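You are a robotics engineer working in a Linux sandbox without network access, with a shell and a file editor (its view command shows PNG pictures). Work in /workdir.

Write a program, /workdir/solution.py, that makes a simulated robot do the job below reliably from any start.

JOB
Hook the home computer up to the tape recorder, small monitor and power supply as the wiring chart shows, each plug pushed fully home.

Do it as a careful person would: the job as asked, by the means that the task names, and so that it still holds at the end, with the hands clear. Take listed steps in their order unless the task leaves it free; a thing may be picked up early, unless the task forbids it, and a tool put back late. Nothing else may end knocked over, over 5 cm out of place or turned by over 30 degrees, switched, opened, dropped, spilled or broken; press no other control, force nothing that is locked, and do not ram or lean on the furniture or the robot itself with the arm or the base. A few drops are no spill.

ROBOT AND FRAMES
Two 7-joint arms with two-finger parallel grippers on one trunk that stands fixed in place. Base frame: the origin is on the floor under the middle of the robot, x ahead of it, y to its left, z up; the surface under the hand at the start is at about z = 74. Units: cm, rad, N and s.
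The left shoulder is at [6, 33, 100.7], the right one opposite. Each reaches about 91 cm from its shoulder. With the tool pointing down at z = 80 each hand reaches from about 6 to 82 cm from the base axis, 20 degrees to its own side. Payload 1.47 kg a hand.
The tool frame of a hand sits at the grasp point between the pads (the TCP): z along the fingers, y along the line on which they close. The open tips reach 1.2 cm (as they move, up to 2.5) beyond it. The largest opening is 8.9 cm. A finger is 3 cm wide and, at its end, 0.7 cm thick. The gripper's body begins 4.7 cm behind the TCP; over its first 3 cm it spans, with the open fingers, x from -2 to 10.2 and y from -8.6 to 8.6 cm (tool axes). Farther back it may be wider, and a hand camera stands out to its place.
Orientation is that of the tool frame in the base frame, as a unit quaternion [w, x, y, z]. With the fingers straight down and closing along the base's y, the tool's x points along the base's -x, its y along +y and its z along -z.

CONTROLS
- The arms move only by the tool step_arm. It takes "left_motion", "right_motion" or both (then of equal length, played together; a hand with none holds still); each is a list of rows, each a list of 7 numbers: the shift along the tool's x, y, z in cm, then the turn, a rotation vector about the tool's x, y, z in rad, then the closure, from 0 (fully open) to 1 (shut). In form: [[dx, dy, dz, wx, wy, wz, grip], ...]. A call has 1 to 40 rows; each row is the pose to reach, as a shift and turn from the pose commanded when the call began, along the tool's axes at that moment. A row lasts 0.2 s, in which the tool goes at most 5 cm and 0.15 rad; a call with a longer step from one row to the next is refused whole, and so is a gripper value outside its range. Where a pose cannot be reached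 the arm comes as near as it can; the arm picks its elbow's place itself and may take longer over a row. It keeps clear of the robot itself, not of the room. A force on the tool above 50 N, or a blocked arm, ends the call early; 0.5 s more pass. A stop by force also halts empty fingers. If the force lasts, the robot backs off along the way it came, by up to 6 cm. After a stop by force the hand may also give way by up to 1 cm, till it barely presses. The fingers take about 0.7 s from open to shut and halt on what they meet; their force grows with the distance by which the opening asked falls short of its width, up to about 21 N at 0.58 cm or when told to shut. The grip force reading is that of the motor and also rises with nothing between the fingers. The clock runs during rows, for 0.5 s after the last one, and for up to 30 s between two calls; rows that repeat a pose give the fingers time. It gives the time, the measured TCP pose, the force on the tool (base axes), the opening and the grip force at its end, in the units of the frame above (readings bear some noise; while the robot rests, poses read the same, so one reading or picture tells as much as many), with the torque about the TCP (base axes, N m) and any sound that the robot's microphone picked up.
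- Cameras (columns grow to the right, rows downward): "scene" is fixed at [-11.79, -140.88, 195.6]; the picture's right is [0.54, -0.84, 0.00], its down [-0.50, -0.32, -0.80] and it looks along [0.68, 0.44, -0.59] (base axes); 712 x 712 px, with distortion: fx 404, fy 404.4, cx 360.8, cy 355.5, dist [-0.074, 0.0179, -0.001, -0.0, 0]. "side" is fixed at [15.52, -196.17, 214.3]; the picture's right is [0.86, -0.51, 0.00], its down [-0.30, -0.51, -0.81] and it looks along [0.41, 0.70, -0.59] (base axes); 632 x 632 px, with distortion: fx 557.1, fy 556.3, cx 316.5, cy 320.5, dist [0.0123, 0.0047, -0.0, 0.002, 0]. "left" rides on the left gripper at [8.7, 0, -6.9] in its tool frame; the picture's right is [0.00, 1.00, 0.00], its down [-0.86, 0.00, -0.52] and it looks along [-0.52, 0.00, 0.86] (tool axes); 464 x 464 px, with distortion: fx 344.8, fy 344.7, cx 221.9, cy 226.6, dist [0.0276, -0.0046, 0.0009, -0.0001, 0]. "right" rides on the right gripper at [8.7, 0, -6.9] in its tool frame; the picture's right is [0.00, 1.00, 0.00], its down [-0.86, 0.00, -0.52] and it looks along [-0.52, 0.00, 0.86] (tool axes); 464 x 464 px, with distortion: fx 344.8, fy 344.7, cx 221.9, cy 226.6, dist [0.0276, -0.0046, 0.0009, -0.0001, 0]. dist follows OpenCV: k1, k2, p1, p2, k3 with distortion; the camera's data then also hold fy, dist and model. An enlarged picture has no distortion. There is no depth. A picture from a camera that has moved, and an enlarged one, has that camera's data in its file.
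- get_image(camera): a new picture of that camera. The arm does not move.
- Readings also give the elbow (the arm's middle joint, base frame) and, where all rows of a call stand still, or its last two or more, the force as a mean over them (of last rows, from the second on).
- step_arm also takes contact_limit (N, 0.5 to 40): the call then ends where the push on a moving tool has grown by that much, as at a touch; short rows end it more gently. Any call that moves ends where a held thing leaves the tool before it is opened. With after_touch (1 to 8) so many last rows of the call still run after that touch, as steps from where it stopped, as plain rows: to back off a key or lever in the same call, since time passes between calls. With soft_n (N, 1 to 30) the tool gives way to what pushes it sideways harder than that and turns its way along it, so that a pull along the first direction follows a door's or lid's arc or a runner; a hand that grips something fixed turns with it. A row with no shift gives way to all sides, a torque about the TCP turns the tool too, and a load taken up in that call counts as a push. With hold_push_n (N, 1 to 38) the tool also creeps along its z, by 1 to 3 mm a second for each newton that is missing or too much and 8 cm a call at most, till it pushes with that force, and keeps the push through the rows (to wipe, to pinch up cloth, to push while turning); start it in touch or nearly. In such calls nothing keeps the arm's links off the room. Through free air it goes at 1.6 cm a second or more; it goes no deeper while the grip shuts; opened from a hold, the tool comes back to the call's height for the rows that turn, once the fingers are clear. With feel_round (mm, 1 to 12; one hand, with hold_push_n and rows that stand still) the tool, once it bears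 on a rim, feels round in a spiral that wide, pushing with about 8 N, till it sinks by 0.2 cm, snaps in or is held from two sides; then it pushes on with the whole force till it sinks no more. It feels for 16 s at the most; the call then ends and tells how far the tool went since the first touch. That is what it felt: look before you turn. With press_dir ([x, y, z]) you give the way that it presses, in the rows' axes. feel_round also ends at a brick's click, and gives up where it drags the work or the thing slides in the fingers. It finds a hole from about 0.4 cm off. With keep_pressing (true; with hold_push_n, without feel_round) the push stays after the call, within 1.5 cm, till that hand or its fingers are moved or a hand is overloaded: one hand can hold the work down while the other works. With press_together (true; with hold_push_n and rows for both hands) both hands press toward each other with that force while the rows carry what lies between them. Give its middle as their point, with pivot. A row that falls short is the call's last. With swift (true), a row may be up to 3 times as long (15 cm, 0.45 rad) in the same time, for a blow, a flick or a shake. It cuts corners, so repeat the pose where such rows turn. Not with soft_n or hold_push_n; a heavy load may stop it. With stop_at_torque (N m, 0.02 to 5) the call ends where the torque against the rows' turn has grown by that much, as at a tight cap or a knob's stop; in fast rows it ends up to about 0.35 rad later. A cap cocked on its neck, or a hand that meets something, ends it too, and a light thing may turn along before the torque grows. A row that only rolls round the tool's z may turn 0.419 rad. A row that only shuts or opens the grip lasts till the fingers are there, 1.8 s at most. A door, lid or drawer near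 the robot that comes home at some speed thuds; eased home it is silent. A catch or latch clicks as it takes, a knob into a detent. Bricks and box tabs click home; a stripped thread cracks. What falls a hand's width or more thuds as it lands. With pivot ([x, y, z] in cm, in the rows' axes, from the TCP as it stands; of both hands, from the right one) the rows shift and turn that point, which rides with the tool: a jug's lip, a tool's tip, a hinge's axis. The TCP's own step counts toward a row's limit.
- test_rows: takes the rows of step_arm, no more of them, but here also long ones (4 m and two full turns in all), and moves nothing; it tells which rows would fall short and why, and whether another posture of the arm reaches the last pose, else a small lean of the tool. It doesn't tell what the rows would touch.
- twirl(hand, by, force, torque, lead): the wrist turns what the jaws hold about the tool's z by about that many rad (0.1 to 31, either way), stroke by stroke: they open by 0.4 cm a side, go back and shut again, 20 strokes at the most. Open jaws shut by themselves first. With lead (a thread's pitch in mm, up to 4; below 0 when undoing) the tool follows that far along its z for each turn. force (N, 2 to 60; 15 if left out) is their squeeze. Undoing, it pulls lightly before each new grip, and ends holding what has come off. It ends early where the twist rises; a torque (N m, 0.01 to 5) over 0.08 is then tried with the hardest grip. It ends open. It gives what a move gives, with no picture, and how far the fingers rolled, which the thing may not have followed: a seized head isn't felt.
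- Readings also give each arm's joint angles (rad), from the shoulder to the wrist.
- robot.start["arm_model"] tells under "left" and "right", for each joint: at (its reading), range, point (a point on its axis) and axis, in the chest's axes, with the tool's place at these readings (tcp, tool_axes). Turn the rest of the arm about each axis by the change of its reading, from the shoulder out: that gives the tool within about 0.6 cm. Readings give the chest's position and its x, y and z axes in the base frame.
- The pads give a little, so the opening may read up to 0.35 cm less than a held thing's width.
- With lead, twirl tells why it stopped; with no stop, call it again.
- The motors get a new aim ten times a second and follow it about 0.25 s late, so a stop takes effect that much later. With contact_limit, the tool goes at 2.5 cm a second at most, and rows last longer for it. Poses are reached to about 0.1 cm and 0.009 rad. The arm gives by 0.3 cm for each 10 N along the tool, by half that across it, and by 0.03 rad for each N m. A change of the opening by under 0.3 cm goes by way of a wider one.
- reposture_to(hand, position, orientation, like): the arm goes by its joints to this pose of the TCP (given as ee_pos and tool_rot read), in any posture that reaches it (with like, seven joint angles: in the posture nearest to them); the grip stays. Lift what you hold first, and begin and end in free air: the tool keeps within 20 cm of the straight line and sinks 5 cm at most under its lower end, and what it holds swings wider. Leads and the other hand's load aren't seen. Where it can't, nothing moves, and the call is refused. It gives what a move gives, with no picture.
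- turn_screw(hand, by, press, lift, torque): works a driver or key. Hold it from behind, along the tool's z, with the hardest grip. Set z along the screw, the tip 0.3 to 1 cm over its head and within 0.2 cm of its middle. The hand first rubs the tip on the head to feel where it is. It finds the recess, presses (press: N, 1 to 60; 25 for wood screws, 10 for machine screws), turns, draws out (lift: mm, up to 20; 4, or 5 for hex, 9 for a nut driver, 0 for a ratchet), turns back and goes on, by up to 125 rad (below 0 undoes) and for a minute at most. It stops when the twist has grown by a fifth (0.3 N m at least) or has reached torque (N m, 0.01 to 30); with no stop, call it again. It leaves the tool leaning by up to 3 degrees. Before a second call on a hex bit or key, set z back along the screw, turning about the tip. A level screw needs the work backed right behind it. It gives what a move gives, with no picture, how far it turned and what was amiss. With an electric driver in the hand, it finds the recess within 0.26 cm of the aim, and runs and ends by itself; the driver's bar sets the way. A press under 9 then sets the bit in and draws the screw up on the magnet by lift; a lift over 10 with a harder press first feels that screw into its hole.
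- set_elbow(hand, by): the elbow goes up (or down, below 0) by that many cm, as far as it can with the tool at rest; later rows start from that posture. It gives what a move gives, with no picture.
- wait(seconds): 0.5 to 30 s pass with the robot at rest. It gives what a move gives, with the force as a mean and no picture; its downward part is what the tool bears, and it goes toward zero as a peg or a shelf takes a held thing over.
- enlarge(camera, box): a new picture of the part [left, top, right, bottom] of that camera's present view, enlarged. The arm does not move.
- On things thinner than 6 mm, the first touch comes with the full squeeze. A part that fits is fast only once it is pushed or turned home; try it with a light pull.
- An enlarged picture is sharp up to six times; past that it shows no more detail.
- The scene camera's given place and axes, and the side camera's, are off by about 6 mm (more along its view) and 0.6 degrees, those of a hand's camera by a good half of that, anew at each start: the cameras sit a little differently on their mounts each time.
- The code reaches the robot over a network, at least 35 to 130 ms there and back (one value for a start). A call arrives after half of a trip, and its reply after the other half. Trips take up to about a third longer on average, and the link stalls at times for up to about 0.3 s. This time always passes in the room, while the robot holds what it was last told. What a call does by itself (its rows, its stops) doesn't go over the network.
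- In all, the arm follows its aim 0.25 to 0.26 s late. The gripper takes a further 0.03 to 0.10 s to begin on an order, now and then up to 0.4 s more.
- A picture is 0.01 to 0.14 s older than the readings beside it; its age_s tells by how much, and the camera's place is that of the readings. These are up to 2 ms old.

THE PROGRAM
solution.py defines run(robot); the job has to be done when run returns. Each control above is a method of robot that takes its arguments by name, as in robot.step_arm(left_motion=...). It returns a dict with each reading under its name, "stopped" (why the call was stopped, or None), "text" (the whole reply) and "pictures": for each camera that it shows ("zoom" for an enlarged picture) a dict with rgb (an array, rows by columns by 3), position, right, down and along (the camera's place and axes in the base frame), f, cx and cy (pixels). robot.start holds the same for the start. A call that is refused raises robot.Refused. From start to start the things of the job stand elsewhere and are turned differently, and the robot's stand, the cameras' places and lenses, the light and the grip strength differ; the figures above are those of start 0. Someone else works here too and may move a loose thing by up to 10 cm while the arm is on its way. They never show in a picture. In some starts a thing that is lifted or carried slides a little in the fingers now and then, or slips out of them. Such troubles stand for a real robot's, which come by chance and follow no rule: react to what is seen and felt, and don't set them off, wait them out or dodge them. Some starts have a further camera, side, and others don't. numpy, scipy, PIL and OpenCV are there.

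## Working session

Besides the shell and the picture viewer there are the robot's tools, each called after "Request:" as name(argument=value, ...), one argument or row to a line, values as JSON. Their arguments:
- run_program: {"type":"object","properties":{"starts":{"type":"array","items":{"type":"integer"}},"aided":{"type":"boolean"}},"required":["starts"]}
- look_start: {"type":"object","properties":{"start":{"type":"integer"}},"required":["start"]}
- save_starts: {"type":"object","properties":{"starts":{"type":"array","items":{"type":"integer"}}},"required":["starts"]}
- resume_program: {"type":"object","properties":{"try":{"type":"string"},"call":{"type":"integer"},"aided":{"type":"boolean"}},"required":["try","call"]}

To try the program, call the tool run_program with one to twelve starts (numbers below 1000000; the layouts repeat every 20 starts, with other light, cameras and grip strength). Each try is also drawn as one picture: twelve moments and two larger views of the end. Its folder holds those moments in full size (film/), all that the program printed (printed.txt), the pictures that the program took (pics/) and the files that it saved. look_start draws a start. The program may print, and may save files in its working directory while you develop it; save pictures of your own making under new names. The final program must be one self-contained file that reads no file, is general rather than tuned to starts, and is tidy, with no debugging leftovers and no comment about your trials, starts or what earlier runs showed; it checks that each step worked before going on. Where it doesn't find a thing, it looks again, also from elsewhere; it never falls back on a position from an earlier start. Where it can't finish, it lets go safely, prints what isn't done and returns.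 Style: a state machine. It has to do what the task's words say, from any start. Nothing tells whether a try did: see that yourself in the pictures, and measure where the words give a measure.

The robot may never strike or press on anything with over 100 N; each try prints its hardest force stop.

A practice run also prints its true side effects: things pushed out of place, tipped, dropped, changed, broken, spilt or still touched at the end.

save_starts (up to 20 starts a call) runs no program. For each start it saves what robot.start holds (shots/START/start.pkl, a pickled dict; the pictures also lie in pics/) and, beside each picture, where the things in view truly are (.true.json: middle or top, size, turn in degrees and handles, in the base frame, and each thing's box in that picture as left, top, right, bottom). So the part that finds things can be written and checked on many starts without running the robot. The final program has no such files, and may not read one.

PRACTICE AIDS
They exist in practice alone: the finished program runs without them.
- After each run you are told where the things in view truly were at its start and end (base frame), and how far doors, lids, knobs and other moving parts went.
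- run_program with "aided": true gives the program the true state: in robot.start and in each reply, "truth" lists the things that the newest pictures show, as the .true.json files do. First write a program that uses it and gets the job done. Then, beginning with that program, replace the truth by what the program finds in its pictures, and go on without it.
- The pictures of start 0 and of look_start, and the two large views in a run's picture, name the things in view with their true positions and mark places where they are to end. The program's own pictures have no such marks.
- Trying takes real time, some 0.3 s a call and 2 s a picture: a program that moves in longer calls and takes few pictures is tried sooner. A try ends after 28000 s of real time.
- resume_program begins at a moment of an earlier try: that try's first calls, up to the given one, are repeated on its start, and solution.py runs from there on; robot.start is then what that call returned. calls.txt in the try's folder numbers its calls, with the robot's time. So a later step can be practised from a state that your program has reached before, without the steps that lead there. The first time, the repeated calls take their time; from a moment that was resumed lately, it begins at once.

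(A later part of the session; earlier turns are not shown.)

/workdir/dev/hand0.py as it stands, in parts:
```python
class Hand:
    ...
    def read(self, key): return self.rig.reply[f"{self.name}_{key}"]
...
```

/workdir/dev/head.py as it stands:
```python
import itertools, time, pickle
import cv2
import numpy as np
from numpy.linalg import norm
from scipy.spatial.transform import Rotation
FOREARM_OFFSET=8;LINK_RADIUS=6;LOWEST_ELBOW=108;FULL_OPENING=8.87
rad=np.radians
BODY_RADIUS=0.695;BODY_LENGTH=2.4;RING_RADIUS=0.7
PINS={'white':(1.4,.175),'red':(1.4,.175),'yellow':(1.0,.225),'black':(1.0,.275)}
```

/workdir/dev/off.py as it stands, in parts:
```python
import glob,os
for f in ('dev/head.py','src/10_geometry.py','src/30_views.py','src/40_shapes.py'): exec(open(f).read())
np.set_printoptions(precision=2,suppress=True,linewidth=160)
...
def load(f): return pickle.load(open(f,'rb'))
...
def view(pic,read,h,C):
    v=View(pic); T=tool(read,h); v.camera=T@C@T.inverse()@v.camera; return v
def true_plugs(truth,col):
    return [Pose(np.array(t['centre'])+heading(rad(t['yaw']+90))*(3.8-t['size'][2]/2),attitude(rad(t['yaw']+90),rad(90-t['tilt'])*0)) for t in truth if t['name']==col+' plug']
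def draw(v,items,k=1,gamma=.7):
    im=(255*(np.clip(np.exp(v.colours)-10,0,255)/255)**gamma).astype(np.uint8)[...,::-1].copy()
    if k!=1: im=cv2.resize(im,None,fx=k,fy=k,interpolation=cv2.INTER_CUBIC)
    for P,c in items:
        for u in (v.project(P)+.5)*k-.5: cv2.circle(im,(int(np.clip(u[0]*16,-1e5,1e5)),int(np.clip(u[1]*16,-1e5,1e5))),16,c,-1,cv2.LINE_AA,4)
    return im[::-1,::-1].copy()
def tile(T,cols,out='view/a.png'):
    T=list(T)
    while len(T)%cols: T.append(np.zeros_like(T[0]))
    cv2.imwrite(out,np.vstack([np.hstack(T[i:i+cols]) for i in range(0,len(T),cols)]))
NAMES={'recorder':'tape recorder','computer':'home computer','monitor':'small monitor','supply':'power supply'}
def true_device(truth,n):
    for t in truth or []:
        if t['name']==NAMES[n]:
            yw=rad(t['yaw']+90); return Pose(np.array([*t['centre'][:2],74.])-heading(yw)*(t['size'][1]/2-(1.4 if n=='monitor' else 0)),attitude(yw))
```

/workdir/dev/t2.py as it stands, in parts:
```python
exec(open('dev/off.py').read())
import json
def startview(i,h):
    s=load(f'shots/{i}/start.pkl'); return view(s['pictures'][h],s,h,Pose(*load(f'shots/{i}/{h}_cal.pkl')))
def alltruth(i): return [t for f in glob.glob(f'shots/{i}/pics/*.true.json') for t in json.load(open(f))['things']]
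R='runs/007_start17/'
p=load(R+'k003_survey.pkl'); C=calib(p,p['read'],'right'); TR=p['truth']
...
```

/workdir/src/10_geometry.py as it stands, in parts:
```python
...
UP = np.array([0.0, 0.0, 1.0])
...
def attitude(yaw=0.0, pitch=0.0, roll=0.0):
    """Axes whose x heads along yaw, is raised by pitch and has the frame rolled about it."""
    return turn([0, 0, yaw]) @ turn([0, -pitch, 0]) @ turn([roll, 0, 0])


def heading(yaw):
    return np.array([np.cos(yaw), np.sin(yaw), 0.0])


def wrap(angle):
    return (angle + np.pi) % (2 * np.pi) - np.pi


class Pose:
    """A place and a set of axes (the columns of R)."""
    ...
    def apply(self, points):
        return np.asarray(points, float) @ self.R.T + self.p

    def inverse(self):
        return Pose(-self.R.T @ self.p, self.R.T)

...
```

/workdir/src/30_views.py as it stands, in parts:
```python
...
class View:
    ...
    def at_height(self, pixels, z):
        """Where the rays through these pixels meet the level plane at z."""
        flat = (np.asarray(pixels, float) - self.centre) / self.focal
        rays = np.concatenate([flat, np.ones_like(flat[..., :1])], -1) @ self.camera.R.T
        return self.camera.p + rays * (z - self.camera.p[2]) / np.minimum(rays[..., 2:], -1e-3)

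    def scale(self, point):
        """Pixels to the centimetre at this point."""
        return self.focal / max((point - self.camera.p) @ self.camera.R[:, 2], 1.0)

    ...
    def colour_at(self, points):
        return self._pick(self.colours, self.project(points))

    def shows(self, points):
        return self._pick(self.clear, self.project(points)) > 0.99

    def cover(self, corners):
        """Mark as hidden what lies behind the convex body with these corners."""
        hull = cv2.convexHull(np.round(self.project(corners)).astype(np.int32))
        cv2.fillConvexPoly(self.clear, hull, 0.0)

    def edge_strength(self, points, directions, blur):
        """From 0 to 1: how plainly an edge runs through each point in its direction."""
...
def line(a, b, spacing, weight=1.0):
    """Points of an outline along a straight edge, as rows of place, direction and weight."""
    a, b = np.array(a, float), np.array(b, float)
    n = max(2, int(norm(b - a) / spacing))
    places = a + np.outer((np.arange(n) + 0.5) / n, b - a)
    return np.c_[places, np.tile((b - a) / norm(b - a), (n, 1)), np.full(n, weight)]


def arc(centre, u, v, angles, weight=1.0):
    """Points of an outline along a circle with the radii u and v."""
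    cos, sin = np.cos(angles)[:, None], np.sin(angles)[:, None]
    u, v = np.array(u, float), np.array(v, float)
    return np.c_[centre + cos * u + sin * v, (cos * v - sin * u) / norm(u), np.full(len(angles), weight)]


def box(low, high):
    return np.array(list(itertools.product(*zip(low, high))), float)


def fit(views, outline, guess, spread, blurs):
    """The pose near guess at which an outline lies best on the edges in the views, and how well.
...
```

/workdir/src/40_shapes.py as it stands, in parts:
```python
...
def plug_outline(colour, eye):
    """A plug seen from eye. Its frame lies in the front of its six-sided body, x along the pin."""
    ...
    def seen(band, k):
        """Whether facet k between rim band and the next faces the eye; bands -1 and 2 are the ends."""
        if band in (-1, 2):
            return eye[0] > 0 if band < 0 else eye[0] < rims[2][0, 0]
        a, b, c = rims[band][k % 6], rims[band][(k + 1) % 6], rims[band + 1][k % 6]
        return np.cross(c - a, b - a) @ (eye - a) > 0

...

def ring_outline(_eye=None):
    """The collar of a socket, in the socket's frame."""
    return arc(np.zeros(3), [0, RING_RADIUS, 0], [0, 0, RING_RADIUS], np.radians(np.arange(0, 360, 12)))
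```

View /workdir/view/a.png

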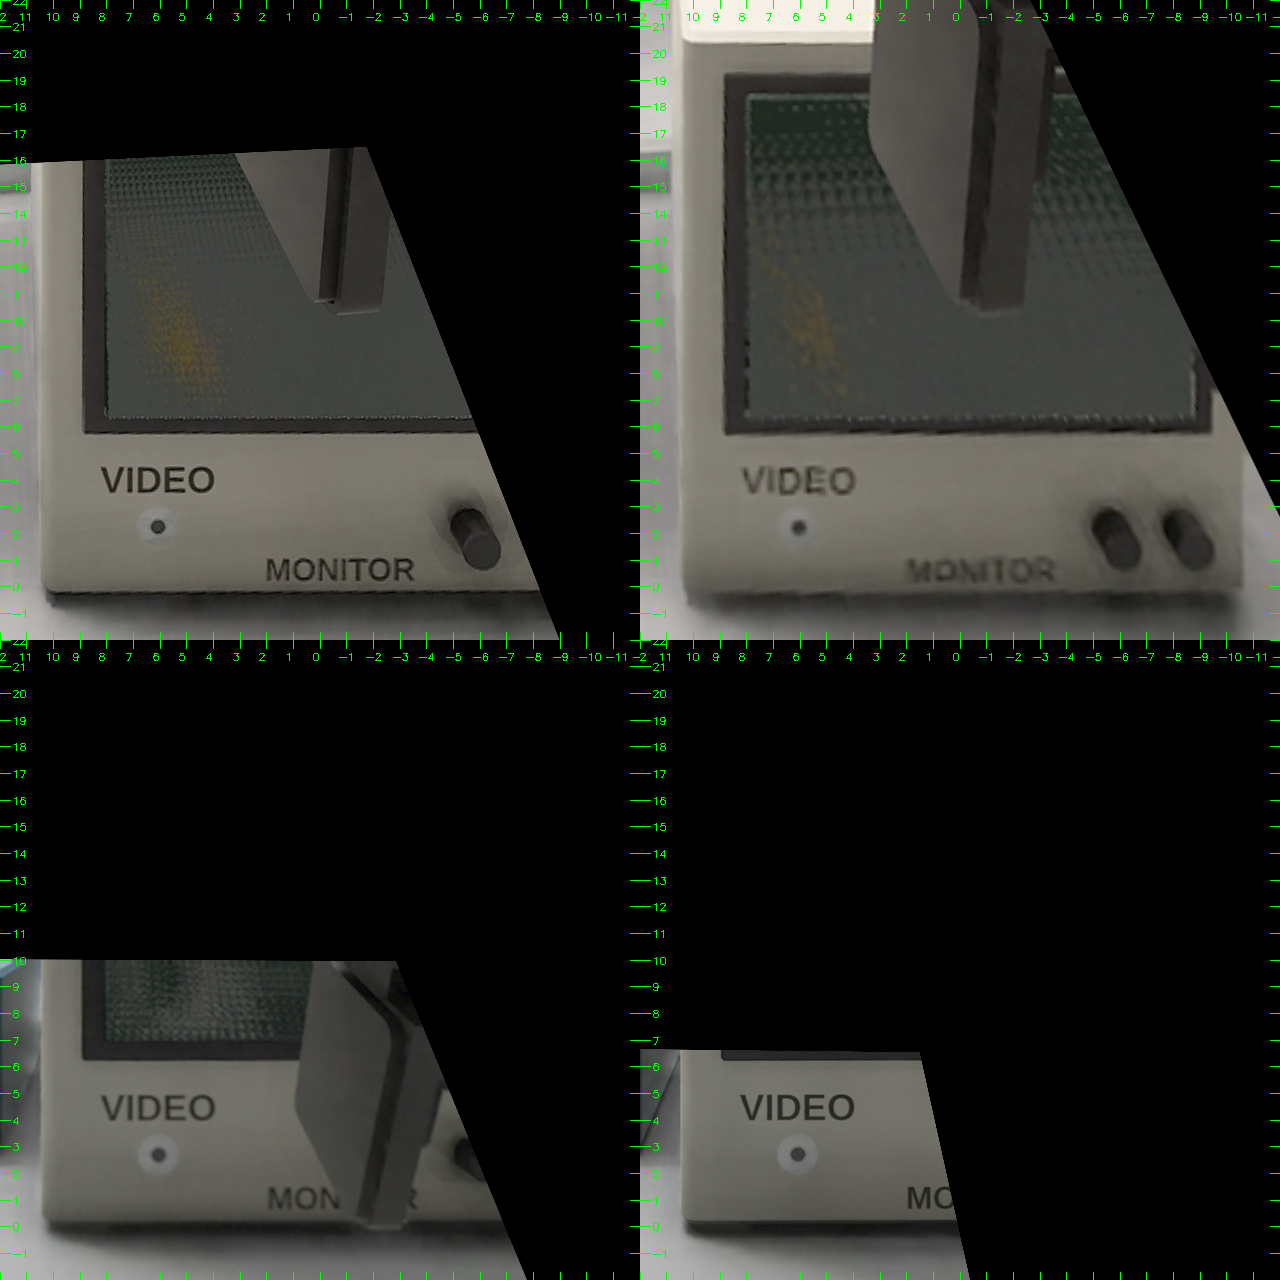

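```bash
cd /workdir && sed -i "s/(1.4 if n=='monitor' else 0)/(0.7 if n=='monitor' else 0)/" dev/off.py && python3 - <<'E'
s=open('src/40_shapes.py').read()
s=s[:s.index('def ring_outline')]+'''def ring_outline(_eye=None):
    """The collar of a socket, in the socket's frame."""
    return arc(np.zeros(3), [0, RING_RADIUS, 0], [0, 0, RING_RADIUS], np.radians(np.arange(0, 360, 12)))


def face_outline(name, filled=()):
    """A device's front. Its frame lies on the table under the middle of the front, x inward."""
    width, _, height = DEVICES[name]
    side, low, high = width / 2 - 0.1, 0.4, height - 0.35
    parts = [line([0, -side + 0.5, z], [0, side - 0.5, z], 0.6) for z in (low, high)]
    parts += [line([0.1, y, low + 0.4], [0.1, y, high - 0.3], 0.4) for y in (-side, side)]
    if name == "monitor":
        corners = [[0, y, z] for y, z in ((-8.9, 6.5), (8.9, 6.5), (8.9, 19.6), (-8.9, 19.6))]
        parts += [line(corners[k - 1], corners[k], 0.6) for k in range(4)]
    for label, y in SOCKETS[name].items():
        if label not in filled:
            parts += [arc([0, y, SOCKET_HEIGHT], [0, radius, 0], [0, 0, radius], np.arange(8) * np.pi / 4)
                      for radius in (0.27, RING_RADIUS)]
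    return np.vstack(parts)


def finger_corners(opening):
    """For each finger, the corners of two bodies that enclose it and its linkage, in the tool's frame."""
    tip = 2.6 - 1.4 * (opening / FULL_OPENING) ** 3
    inner = opening / 2 - 0.15
    return [np.vstack(body) * [1, side, 1] for side in (1, -1) for body in (
        [box([-1.6, inner, tip - 4.5], [1.6, inner + 1.3, tip])],
        [box([-1.6, inner, tip - 4.5], [1.6, inner + 2.0, tip - 2.8]), box([-1.6, 1.5, -5], [1.6, inner + 5, -4])])]


'''
open('src/40_shapes.py','w').write(s)
E
cat > src/50_finding.py <<'E'
# --------------------------------------------------------------------------- finding things in pictures

def ring_marks(view, places):
    """For each place: how much it looks like a dark hole in an even collar, and the collar's colour."""
    angles = np.arange(12) * np.pi / 6
    around = np.c_[np.zeros(12), np.cos(angles), np.sin(angles)]
    hole = view.colour_at(places[:, None] + 0.07 * around[::3]).mean((1, 2))
    collar = view.colour_at(places[:, None] + 0.54 * around)
    light = collar.mean(2)
    shown = view.shows(places[:, None] + around[::3]).all(1)
    return shown * (light.min(1) - hole - np.ptp(light, axis=1)), collar.mean(1)


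def ring_places(view, table):
    """Places at the sockets' height that look like a free socket, the likeliest first."""
    light, pixels = view.colours.mean(2), []
    for sigma in (1.0, 2.0, 4.0):
        smooth = cv2.GaussianBlur(light, (0, 0), sigma)
        pits = (smooth == cv2.erode(smooth, np.ones((5, 5)))) & (cv2.GaussianBlur(light, (0, 0), 2 * sigma) > smooth + 0.02)
        pixels.append(np.argwhere(pits)[:, ::-1])
    pixels = np.vstack(pixels)
    if not len(pixels):
        return []
    places = view.at_height(pixels, table + SOCKET_HEIGHT)
    marks, kept = ring_marks(view, places)[0], []
    for k in np.argsort(-marks)[:40]:
        if marks[k] > 0.03 and all(norm(places[k] - other) > 0.6 for other in kept):
            kept.append(places[k])
    return kept


def device_around(view, ring):
    """Which device a socket belongs to, by the tones around it."""
    collar = ring_marks(view, ring[None])[1][0]
    face = np.median(view.colour_at(ring + [[0, y, z] for y in (-1.5, -1.1, 1.1, 1.5) for z in (-0.5, 0.3)]), 0)
    above = np.median(view.colour_at(ring + [[0, y, z] for y in (-2, -1, 0, 1) for z in (3.9, 4.4)]), 0)
    if face.mean() < collar.mean() - 0.35:
        return "recorder"
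    return "computer" if above.mean() > face.mean() else "monitor"


def find_device(views, name, table, filled):
    """The pose of a device that shows a free socket in one of the views, or None."""
    edges, guesses = face_outline(name, filled), []
    axes = np.array([attitude(yaw) for yaw in np.radians(np.arange(-40, 41, 2.5))])
    for ring in (ring for view in views for ring in ring_places(view, table) if device_around(view, ring) == name):
        for y in (y for label, y in SOCKETS[name].items() if label not in filled):
            places = ring - axes @ [0, y, SOCKET_HEIGHT]
            points, ways = places[:, None] + edges[:, :3] @ axes.transpose(0, 2, 1), edges[:, 3:6] @ axes.transpose(0, 2, 1)
            total, count = 0.0, 30.0
            for view in views:
                shown = view.shows(points)
                total = total + (view.edge_strength(points, ways, round(0.15 * view.scale(ring))) * shown).sum(1)
                count = count + shown.sum(1)
            k = np.argmax(total / count)
            guesses.append(((total / count)[k], Pose(places[k], axes[k])))
    guesses.sort(key=lambda guess: -guess[0])
    fits = [track_device(views, name, pose, filled) for _, pose in guesses[:3]]
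    return max(fits, key=lambda found: found[1], default=(None, 0.0))


def track_device(views, name, guess, filled):
    return fit(views, lambda eye: face_outline(name, filled), guess, [0.25, 0.25, 0, 0.03, 0, 0], [0.15, 0.06])


class TopView:
    """The table as seen straight from above, resampled from a view."""
    STEP = 0.125

    def __init__(self, view, z):
        height, width = view.clear.shape
        reach = view.at_height([[0, 0], [width, 0], [0, height], [width, height]], z)[:, :2]
        low, high = np.maximum(reach.min(0), WORK_AREA[0]), np.minimum(reach.max(0), WORK_AREA[1])
        xs, ys = (np.arange(a, max(a + 8, b), self.STEP) for a, b in zip(low, high))
        self.points = np.stack([*np.meshgrid(xs, ys, indexing="ij"), np.full((len(xs), len(ys)), z)], -1)
        self.shown = view.shows(self.points)
        self.colours = view.colour_at(self.points)

    def evidence(self, colour, free):
        """From 0 to 1: how much each spot of the free table has a lead's colour."""
        free = free & self.shown
        if not free.any():
            return np.zeros(free.shape, np.float32)
        cast = np.median(self.colours[free], 0)
        tones = np.where(free[..., None], self.colours - cast, 0)
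        ground = cv2.medianBlur(np.clip(tones * 60 + 128, 0, 255).astype(np.uint8), 49)
        red, green, blue = np.moveaxis(tones, -1, 0)
        contrast = tones - (ground - 128.0) / 60
        measure = {"red": (red - green - 0.35) / 0.25, "yellow": (green - blue - 0.35) / 0.25,
                   "white": (contrast.min(-1) - 0.03) / 0.12, "black": (-contrast.max(-1) - 0.35) / 0.3}
        return (np.clip(measure[colour], 0, 1) * free).astype(np.float32)


def plug_pattern(yaw):
    """Weights over a top view: for the body and the lead behind it, against what lies beside and ahead."""
    dx, dy = np.meshgrid(*[np.arange(-34, 35) * TopView.STEP] * 2, indexing="ij")
    x, y = dx * np.cos(yaw) + dy * np.sin(yaw), np.abs(dy * np.cos(yaw) - dx * np.sin(yaw))
    regions = ((1.0, (np.abs(x) < 1.25) & (y < 0.52)), (0.2, (x < -2) & (x > -4.2) & (y < 0.2)),
               (-0.9, (np.abs(x) < 2.2) & (y > 1.0) & (y < 1.5)), (-0.4, (x > 2.2) & (x < 4.2) & (y < 0.5)),
               (-0.4, (np.abs(x) > 2) & (np.abs(x) < 3.2) & (y > 0.45) & (y < 0.9)))
    return sum(weight * region / region.sum() for weight, region in regions).astype(np.float32)


def find_plugs(view, colour, table, free):
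    """Poses of the plugs of one colour that lie where free(points) holds."""
    top = TopView(view, table + 0.75)
    evidence = top.evidence(colour, free(top.points))
    yaws = np.radians(np.arange(-180, 180, 12))
    scores = np.array([cv2.filter2D(evidence, -1, plug_pattern(yaw), borderType=cv2.BORDER_CONSTANT) for yaw in yaws])
    found = []
    for _ in range(4):
        k, i, j = np.unravel_index(np.argmax(scores), scores.shape)
        if scores[k, i, j] < 0.3:
            break
        middle = top.points[i, j] * [1, 1, 0] + (table + AXIS_HEIGHT) * UP
        pose, match = max((fit_plug(view, colour, Pose(middle + 1.3 * heading(yaw), attitude(yaw)), [0.3, 0.15, 0, 0.1, 0, 0], [0.15, 0.05])
                           for yaw in (yaws[k], yaws[k] + np.pi)), key=lambda result: result[1])
        found.append((pose, match, scores[k, i, j], abs(wrap(pose.yaw - yaws[k])) > 1))
        scores[:, norm(top.points - top.points[i, j], axis=-1) < 2.0] = 0
    return found


def fit_plug(view, colour, guess, spread, blurs):
    return fit([view], lambda eye: plug_outline(colour, eye), guess, spread, blurs)


def find_wall(view, recorder):
    """Where the table ends to the left of the recorder, or None."""
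    xs, ys = recorder.p[0] + np.arange(-12, 12, 0.5), recorder.p[1] + np.arange(9, 30, 0.1)
    points = np.stack([*np.meshgrid(xs, ys), np.full((len(ys), len(xs)), recorder.p[2])], -1)
    shown = view.shows(points)
    strength = view.edge_strength(points, np.array([1.0, 0, 0]), 1.0)
    steady = np.array([np.percentile(row[seen], 35) if seen.sum() > 16 else 0 for row, seen in zip(strength, shown)])
    if steady.max() < 0.05:
        return None
    return ys[np.argmax(steady > 0.6 * steady.max())], steady.max()


E
python3 - <<'E'
s=open('dev/head.py').read().replace('RING_RADIUS=0.7','RING_RADIUS=0.75')
s+='''SOCKET_HEIGHT=3.0;AXIS_HEIGHT=0.6;WORK_AREA=((15,-50),(85,65))
DEVICES={'recorder':(14,21.5,6),'computer':(30,20.5,6),'monitor':(21,21,21)}
SOCKETS={'recorder':{'MIC':3,'EAR':-3},'computer':{'EAR':10.5,'MIC':3.5,'VIDEO':-3.5,'POWER':-10.5},'monitor':{'VIDEO':6.0}}
'''
open('dev/head.py','w').write(s)
s=open('dev/off.py').read().replace("'src/40_shapes.py'","'src/40_shapes.py','src/50_finding.py'").replace("v.camera=T@C@T.inverse()@v.camera; return v","v.camera=T@C@T.inverse()@v.camera\n    for b in finger_corners(read[h+'_grip_width']): v.cover(T.apply(b))\n    return v")
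s+='''import json
def startview(i,h):
    s=load(f'shots/{i}/start.pkl'); return view(s['pictures'][h],s,h,Pose(*load(f'shots/{i}/{h}_cal.pkl')))
def alltruth(i): return [t for f in glob.glob(f'shots/{i}/pics/*.true.json') for t in json.load(open(f))['things']]
'''
open('dev/off.py','w').write(s)
E
cat > dev/t4.py <<'E'
exec(open('dev/off.py').read())
for i in range(20):
    V=[startview(i,h) for h in ('left','right')]; TR=alltruth(i); out=f'{i:2d}'; t0=time.time()
    for n in DEVICES:
        P,s=find_device(V,n,74,()); D=true_device(TR,n)
        vis=sum(int(v.shows(D.apply([[0,y,3]]))[0]) for v in V for y in SOCKETS[n].values()) if D else -1
        out+=f' | {n[:3]} vis {vis} '+('none' if P is None else f'{s:.2f} '+(f'{D.inverse().apply(P.p)[:2]} {np.degrees(P.yaw-D.yaw):.1f}' if D else str(P.p)))
    D=true_device(TR,'recorder'); w=find_wall(V[0],D)
    print(out,'wall',np.array(w) if w else None,'%.1fs'%(time.time()-t0))
E
python3 dev/t4.py
```

```text
Traceback (most recent call last):
  File "/workdir/dev/t4.py", line 8, in <module>
    D=true_device(TR,'recorder'); w=find_wall(V[0],D)
                                    ~~~~~~~~~^^^^^^^^
  File "<string>", line 129, in find_wall
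AttributeError: 'NoneType' object has no attribute 'p'
```

```bash
cd /workdir && sed -i "s/D=true_device(TR,'recorder'); w=find_wall(V\[0\],D)/D=true_device(TR,'recorder') or find_device(V,'recorder',74,())[0]; w=find_wall(V[0],D) if D else None/" dev/t4.py && python3 dev/t4.py
```

```text
 0 | rec vis -1 0.67 [68.49 34.1  74.  ] | com vis -1 0.43 [69.53  9.59 74.  ] | mon vis 1 0.50 [0.25 0.  ] 1.8 wall [48.3   0.26] 3.2s
 1 | rec vis 2 0.59 [0.09 0.12] -0.0 | com vis 6 0.37 [-0.07  0.08] -1.1 | mon vis 1 0.44 [0.12 0.14] 0.7 wall [48.92  0.23] 2.2s
 2 | rec vis 2 none | com vis 8 0.37 [-0.21 -0.06] -0.1 | mon vis 1 0.40 [0.06 0.06] 0.0 wall [48.8   0.24] 2.0s
 3 | rec vis 2 0.59 [-0.12 -0.12] 0.5 | com vis 6 0.38 [0.08 0.15] -0.1 | mon vis 1 0.50 [0.07 0.14] -0.0 wall [48.81  0.31] 2.3s
 4 | rec vis 2 none | com vis 4 0.35 [-0.15 -0.1 ] -0.6 | mon vis 1 0.48 [0.04 0.03] 0.2 wall [49.    0.39] 1.7s
 5 | rec vis 2 0.60 [0.17 0.11] -0.1 | com vis 6 0.41 [-0.33 -0.21] -0.2 | mon vis 0 0.21 [16.98 59.16] -4.1 wall [49.    0.26] 2.0s
 6 | rec vis 2 0.67 [0.1  0.12] -0.4 | com vis 5 0.42 [0.16 0.18] -0.6 | mon vis 1 0.42 [0.2  0.17] 0.4 wall [49.5  0.3] 2.1s
 7 | rec vis 2 none | com vis 7 0.35 [ 0.01 -0.06] 0.0 | mon vis 1 0.37 [0.16 0.08] -0.2 wall [48.9   0.27] 2.4s
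 8 | rec vis 2 none | com vis 3 0.19 [1.79 5.66] 14.2 | mon vis 0 0.12 [ 4.63 28.27] -30.3 wall [49.    0.39] 2.2s
 9 | rec vis -1 0.58 [67.68 33.68 74.  ] | com vis -1 0.45 [69.51  9.83 74.  ] | mon vis 1 0.48 [ 0.39 -0.12] -0.5 wall [49.48  0.22] 2.2s
10 | rec vis -1 none | com vis -1 0.42 [69.42  9.79 74.  ] | mon vis -1 0.44 [ 67.34 -28.11  74.  ] wall None 1.9s
11 | rec vis -1 0.52 [68.81 34.57 74.  ] | com vis -1 0.40 [69.56 10.14 74.  ] | mon vis -1 0.47 [ 64.53 -27.89  74.  ] wall None 2.8s
12 | rec vis 2 none | com vis 5 0.34 [-0.08 -0.03] -0.4 | mon vis 1 0.45 [0.26 0.08] 0.3 wall [49.01  0.39] 2.1s
13 | rec vis 2 0.63 [-0.2  -0.08] -0.2 | com vis 7 0.41 [-0.15 -0.15] 0.1 | mon vis 1 0.37 [0.27 0.07] 2.5 wall [53.9   0.34] 1.8s
14 | rec vis 2 none | com vis 6 0.37 [0.12 0.04] -0.7 | mon vis 1 0.43 [ 0.05 -0.21] 0.4 wall [48.8   0.24] 2.0s
15 | rec vis 2 none | com vis -1 0.35 [59.28 19.85 74.  ] | mon vis 1 0.45 [0.31 0.02] 0.5 wall [58.61  0.22] 1.9s
16 | rec vis 2 none | com vis 6 0.39 [-0.06 -0.23] 0.2 | mon vis 1 0.36 [-0.14 -0.16] -2.5 wall [53.8   0.31] 2.0s
17 | rec vis 2 none | com vis 7 0.38 [-0.14 -0.15] -0.0 | mon vis 1 0.35 [ 0.74 -1.73] 2.5 wall [53.66  0.22] 2.2s
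18 | rec vis 2 none | com vis 8 0.38 [-0.02  0.09] 0.0 | mon vis 1 0.45 [0.24 0.07] 0.5 wall [48.7   0.22] 2.6s
19 | rec vis 2 0.58 [-0.08  0.08] -0.2 | com vis 7 0.38 [-0.09  0.05] -0.2 | mon vis 1 0.42 [-0.12  0.  ] 0.1 wall [49.1   0.23] 2.5s
```

```bash
cd /workdir && cat > dev/t5.py <<'E'
exec(open('dev/off.py').read())
T=[]
for i,h,n in ((2,'left','recorder'),(10,'left','recorder'),(16,'left','recorder'),(17,'right','monitor'),(13,'right','monitor'),(16,'right','monitor')):
    v=startview(i,h); D=true_device(alltruth(i),n); P,s=find_device([v],n,74,())
    R=ring_places(v,74); print(i,[(r[:2].round(1).tolist(),device_around(v,r)[:3],float(ring_marks(v,r[None])[0][0].round(2))) for r in R][:6])
    items=[(np.array(R),(0,0,255))] if R else []
    if P: items.append((P.apply(face_outline(n)[:,:3]),(0,255,0)))
    if D and n=='recorder': S=D.apply([[0,3,3],[0,-3,3]]); print('   ',S[:,:2].ravel(),ring_marks(v,S)[0])
    v.colours=v.colours*(0.8+.2*v.clear[...,None])
    T.append(draw(v,items,1.4))
tile(T,3)
E
python3 dev/t5.py
```

```text
2 [([51.6, 36.9], 'mon', 0.1599999964237213), ([51.6, 35.8], 'mon', 0.15000000596046448)]
    [48.55 37.5  48.55 31.5 ] [-0.63 -0.65]
10 [([69.3, 20.2], 'com', 0.5899999737739563), ([69.4, 6.3], 'com', 0.5600000023841858), ([69.3, 13.4], 'com', 0.550000011920929), ([86.6, 5.0], 'com', 0.10999999940395355), ([36.4, 9.5], 'mon', 0.05999999865889549), ([77.1, 10.6], 'mon', 0.05000000074505806)]
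16 [([49.3, 25.3], 'com', 0.3400000035762787), ([49.3, 18.3], 'com', 0.30000001192092896), ([97.6, 16.6], 'com', 0.12999999523162842), ([27.3, 53.2], 'com', 0.03999999910593033)]
    [48.55 42.5  48.55 36.5 ] [-1.23 -1.39]
17 [([57.6, 11.5], 'com', 0.3700000047683716), ([54.3, 11.5], 'com', 0.33000001311302185), ([58.2, 17.9], 'mon', 0.25), ([53.3, -8.6], 'com', 0.25), ([54.3, 4.5], 'com', 0.25), ([92.3, 4.9], 'com', 0.25)]
13 [([59.2, 3.7], 'com', 0.550000011920929), ([59.0, 10.7], 'com', 0.36000001430511475), ([58.8, 17.7], 'com', 0.20999999344348907), ([58.7, 24.6], 'mon', 0.20999999344348907), ([56.4, -16.9], 'mon', 0.17000000178813934), ([63.5, 11.4], 'mon', 0.05000000074505806)]
16 [([37.4, 4.2], 'mon', 0.3499999940395355), ([55.3, 3.9], 'com', 0.3400000035762787), ([48.4, -17.6], 'mon', 0.30000001192092896), ([49.4, 4.3], 'com', 0.2199999988079071), ([49.5, 11.2], 'com', 0.20000000298023224), ([57.3, 4.6], 'mon', 0.18000000715255737)]
```

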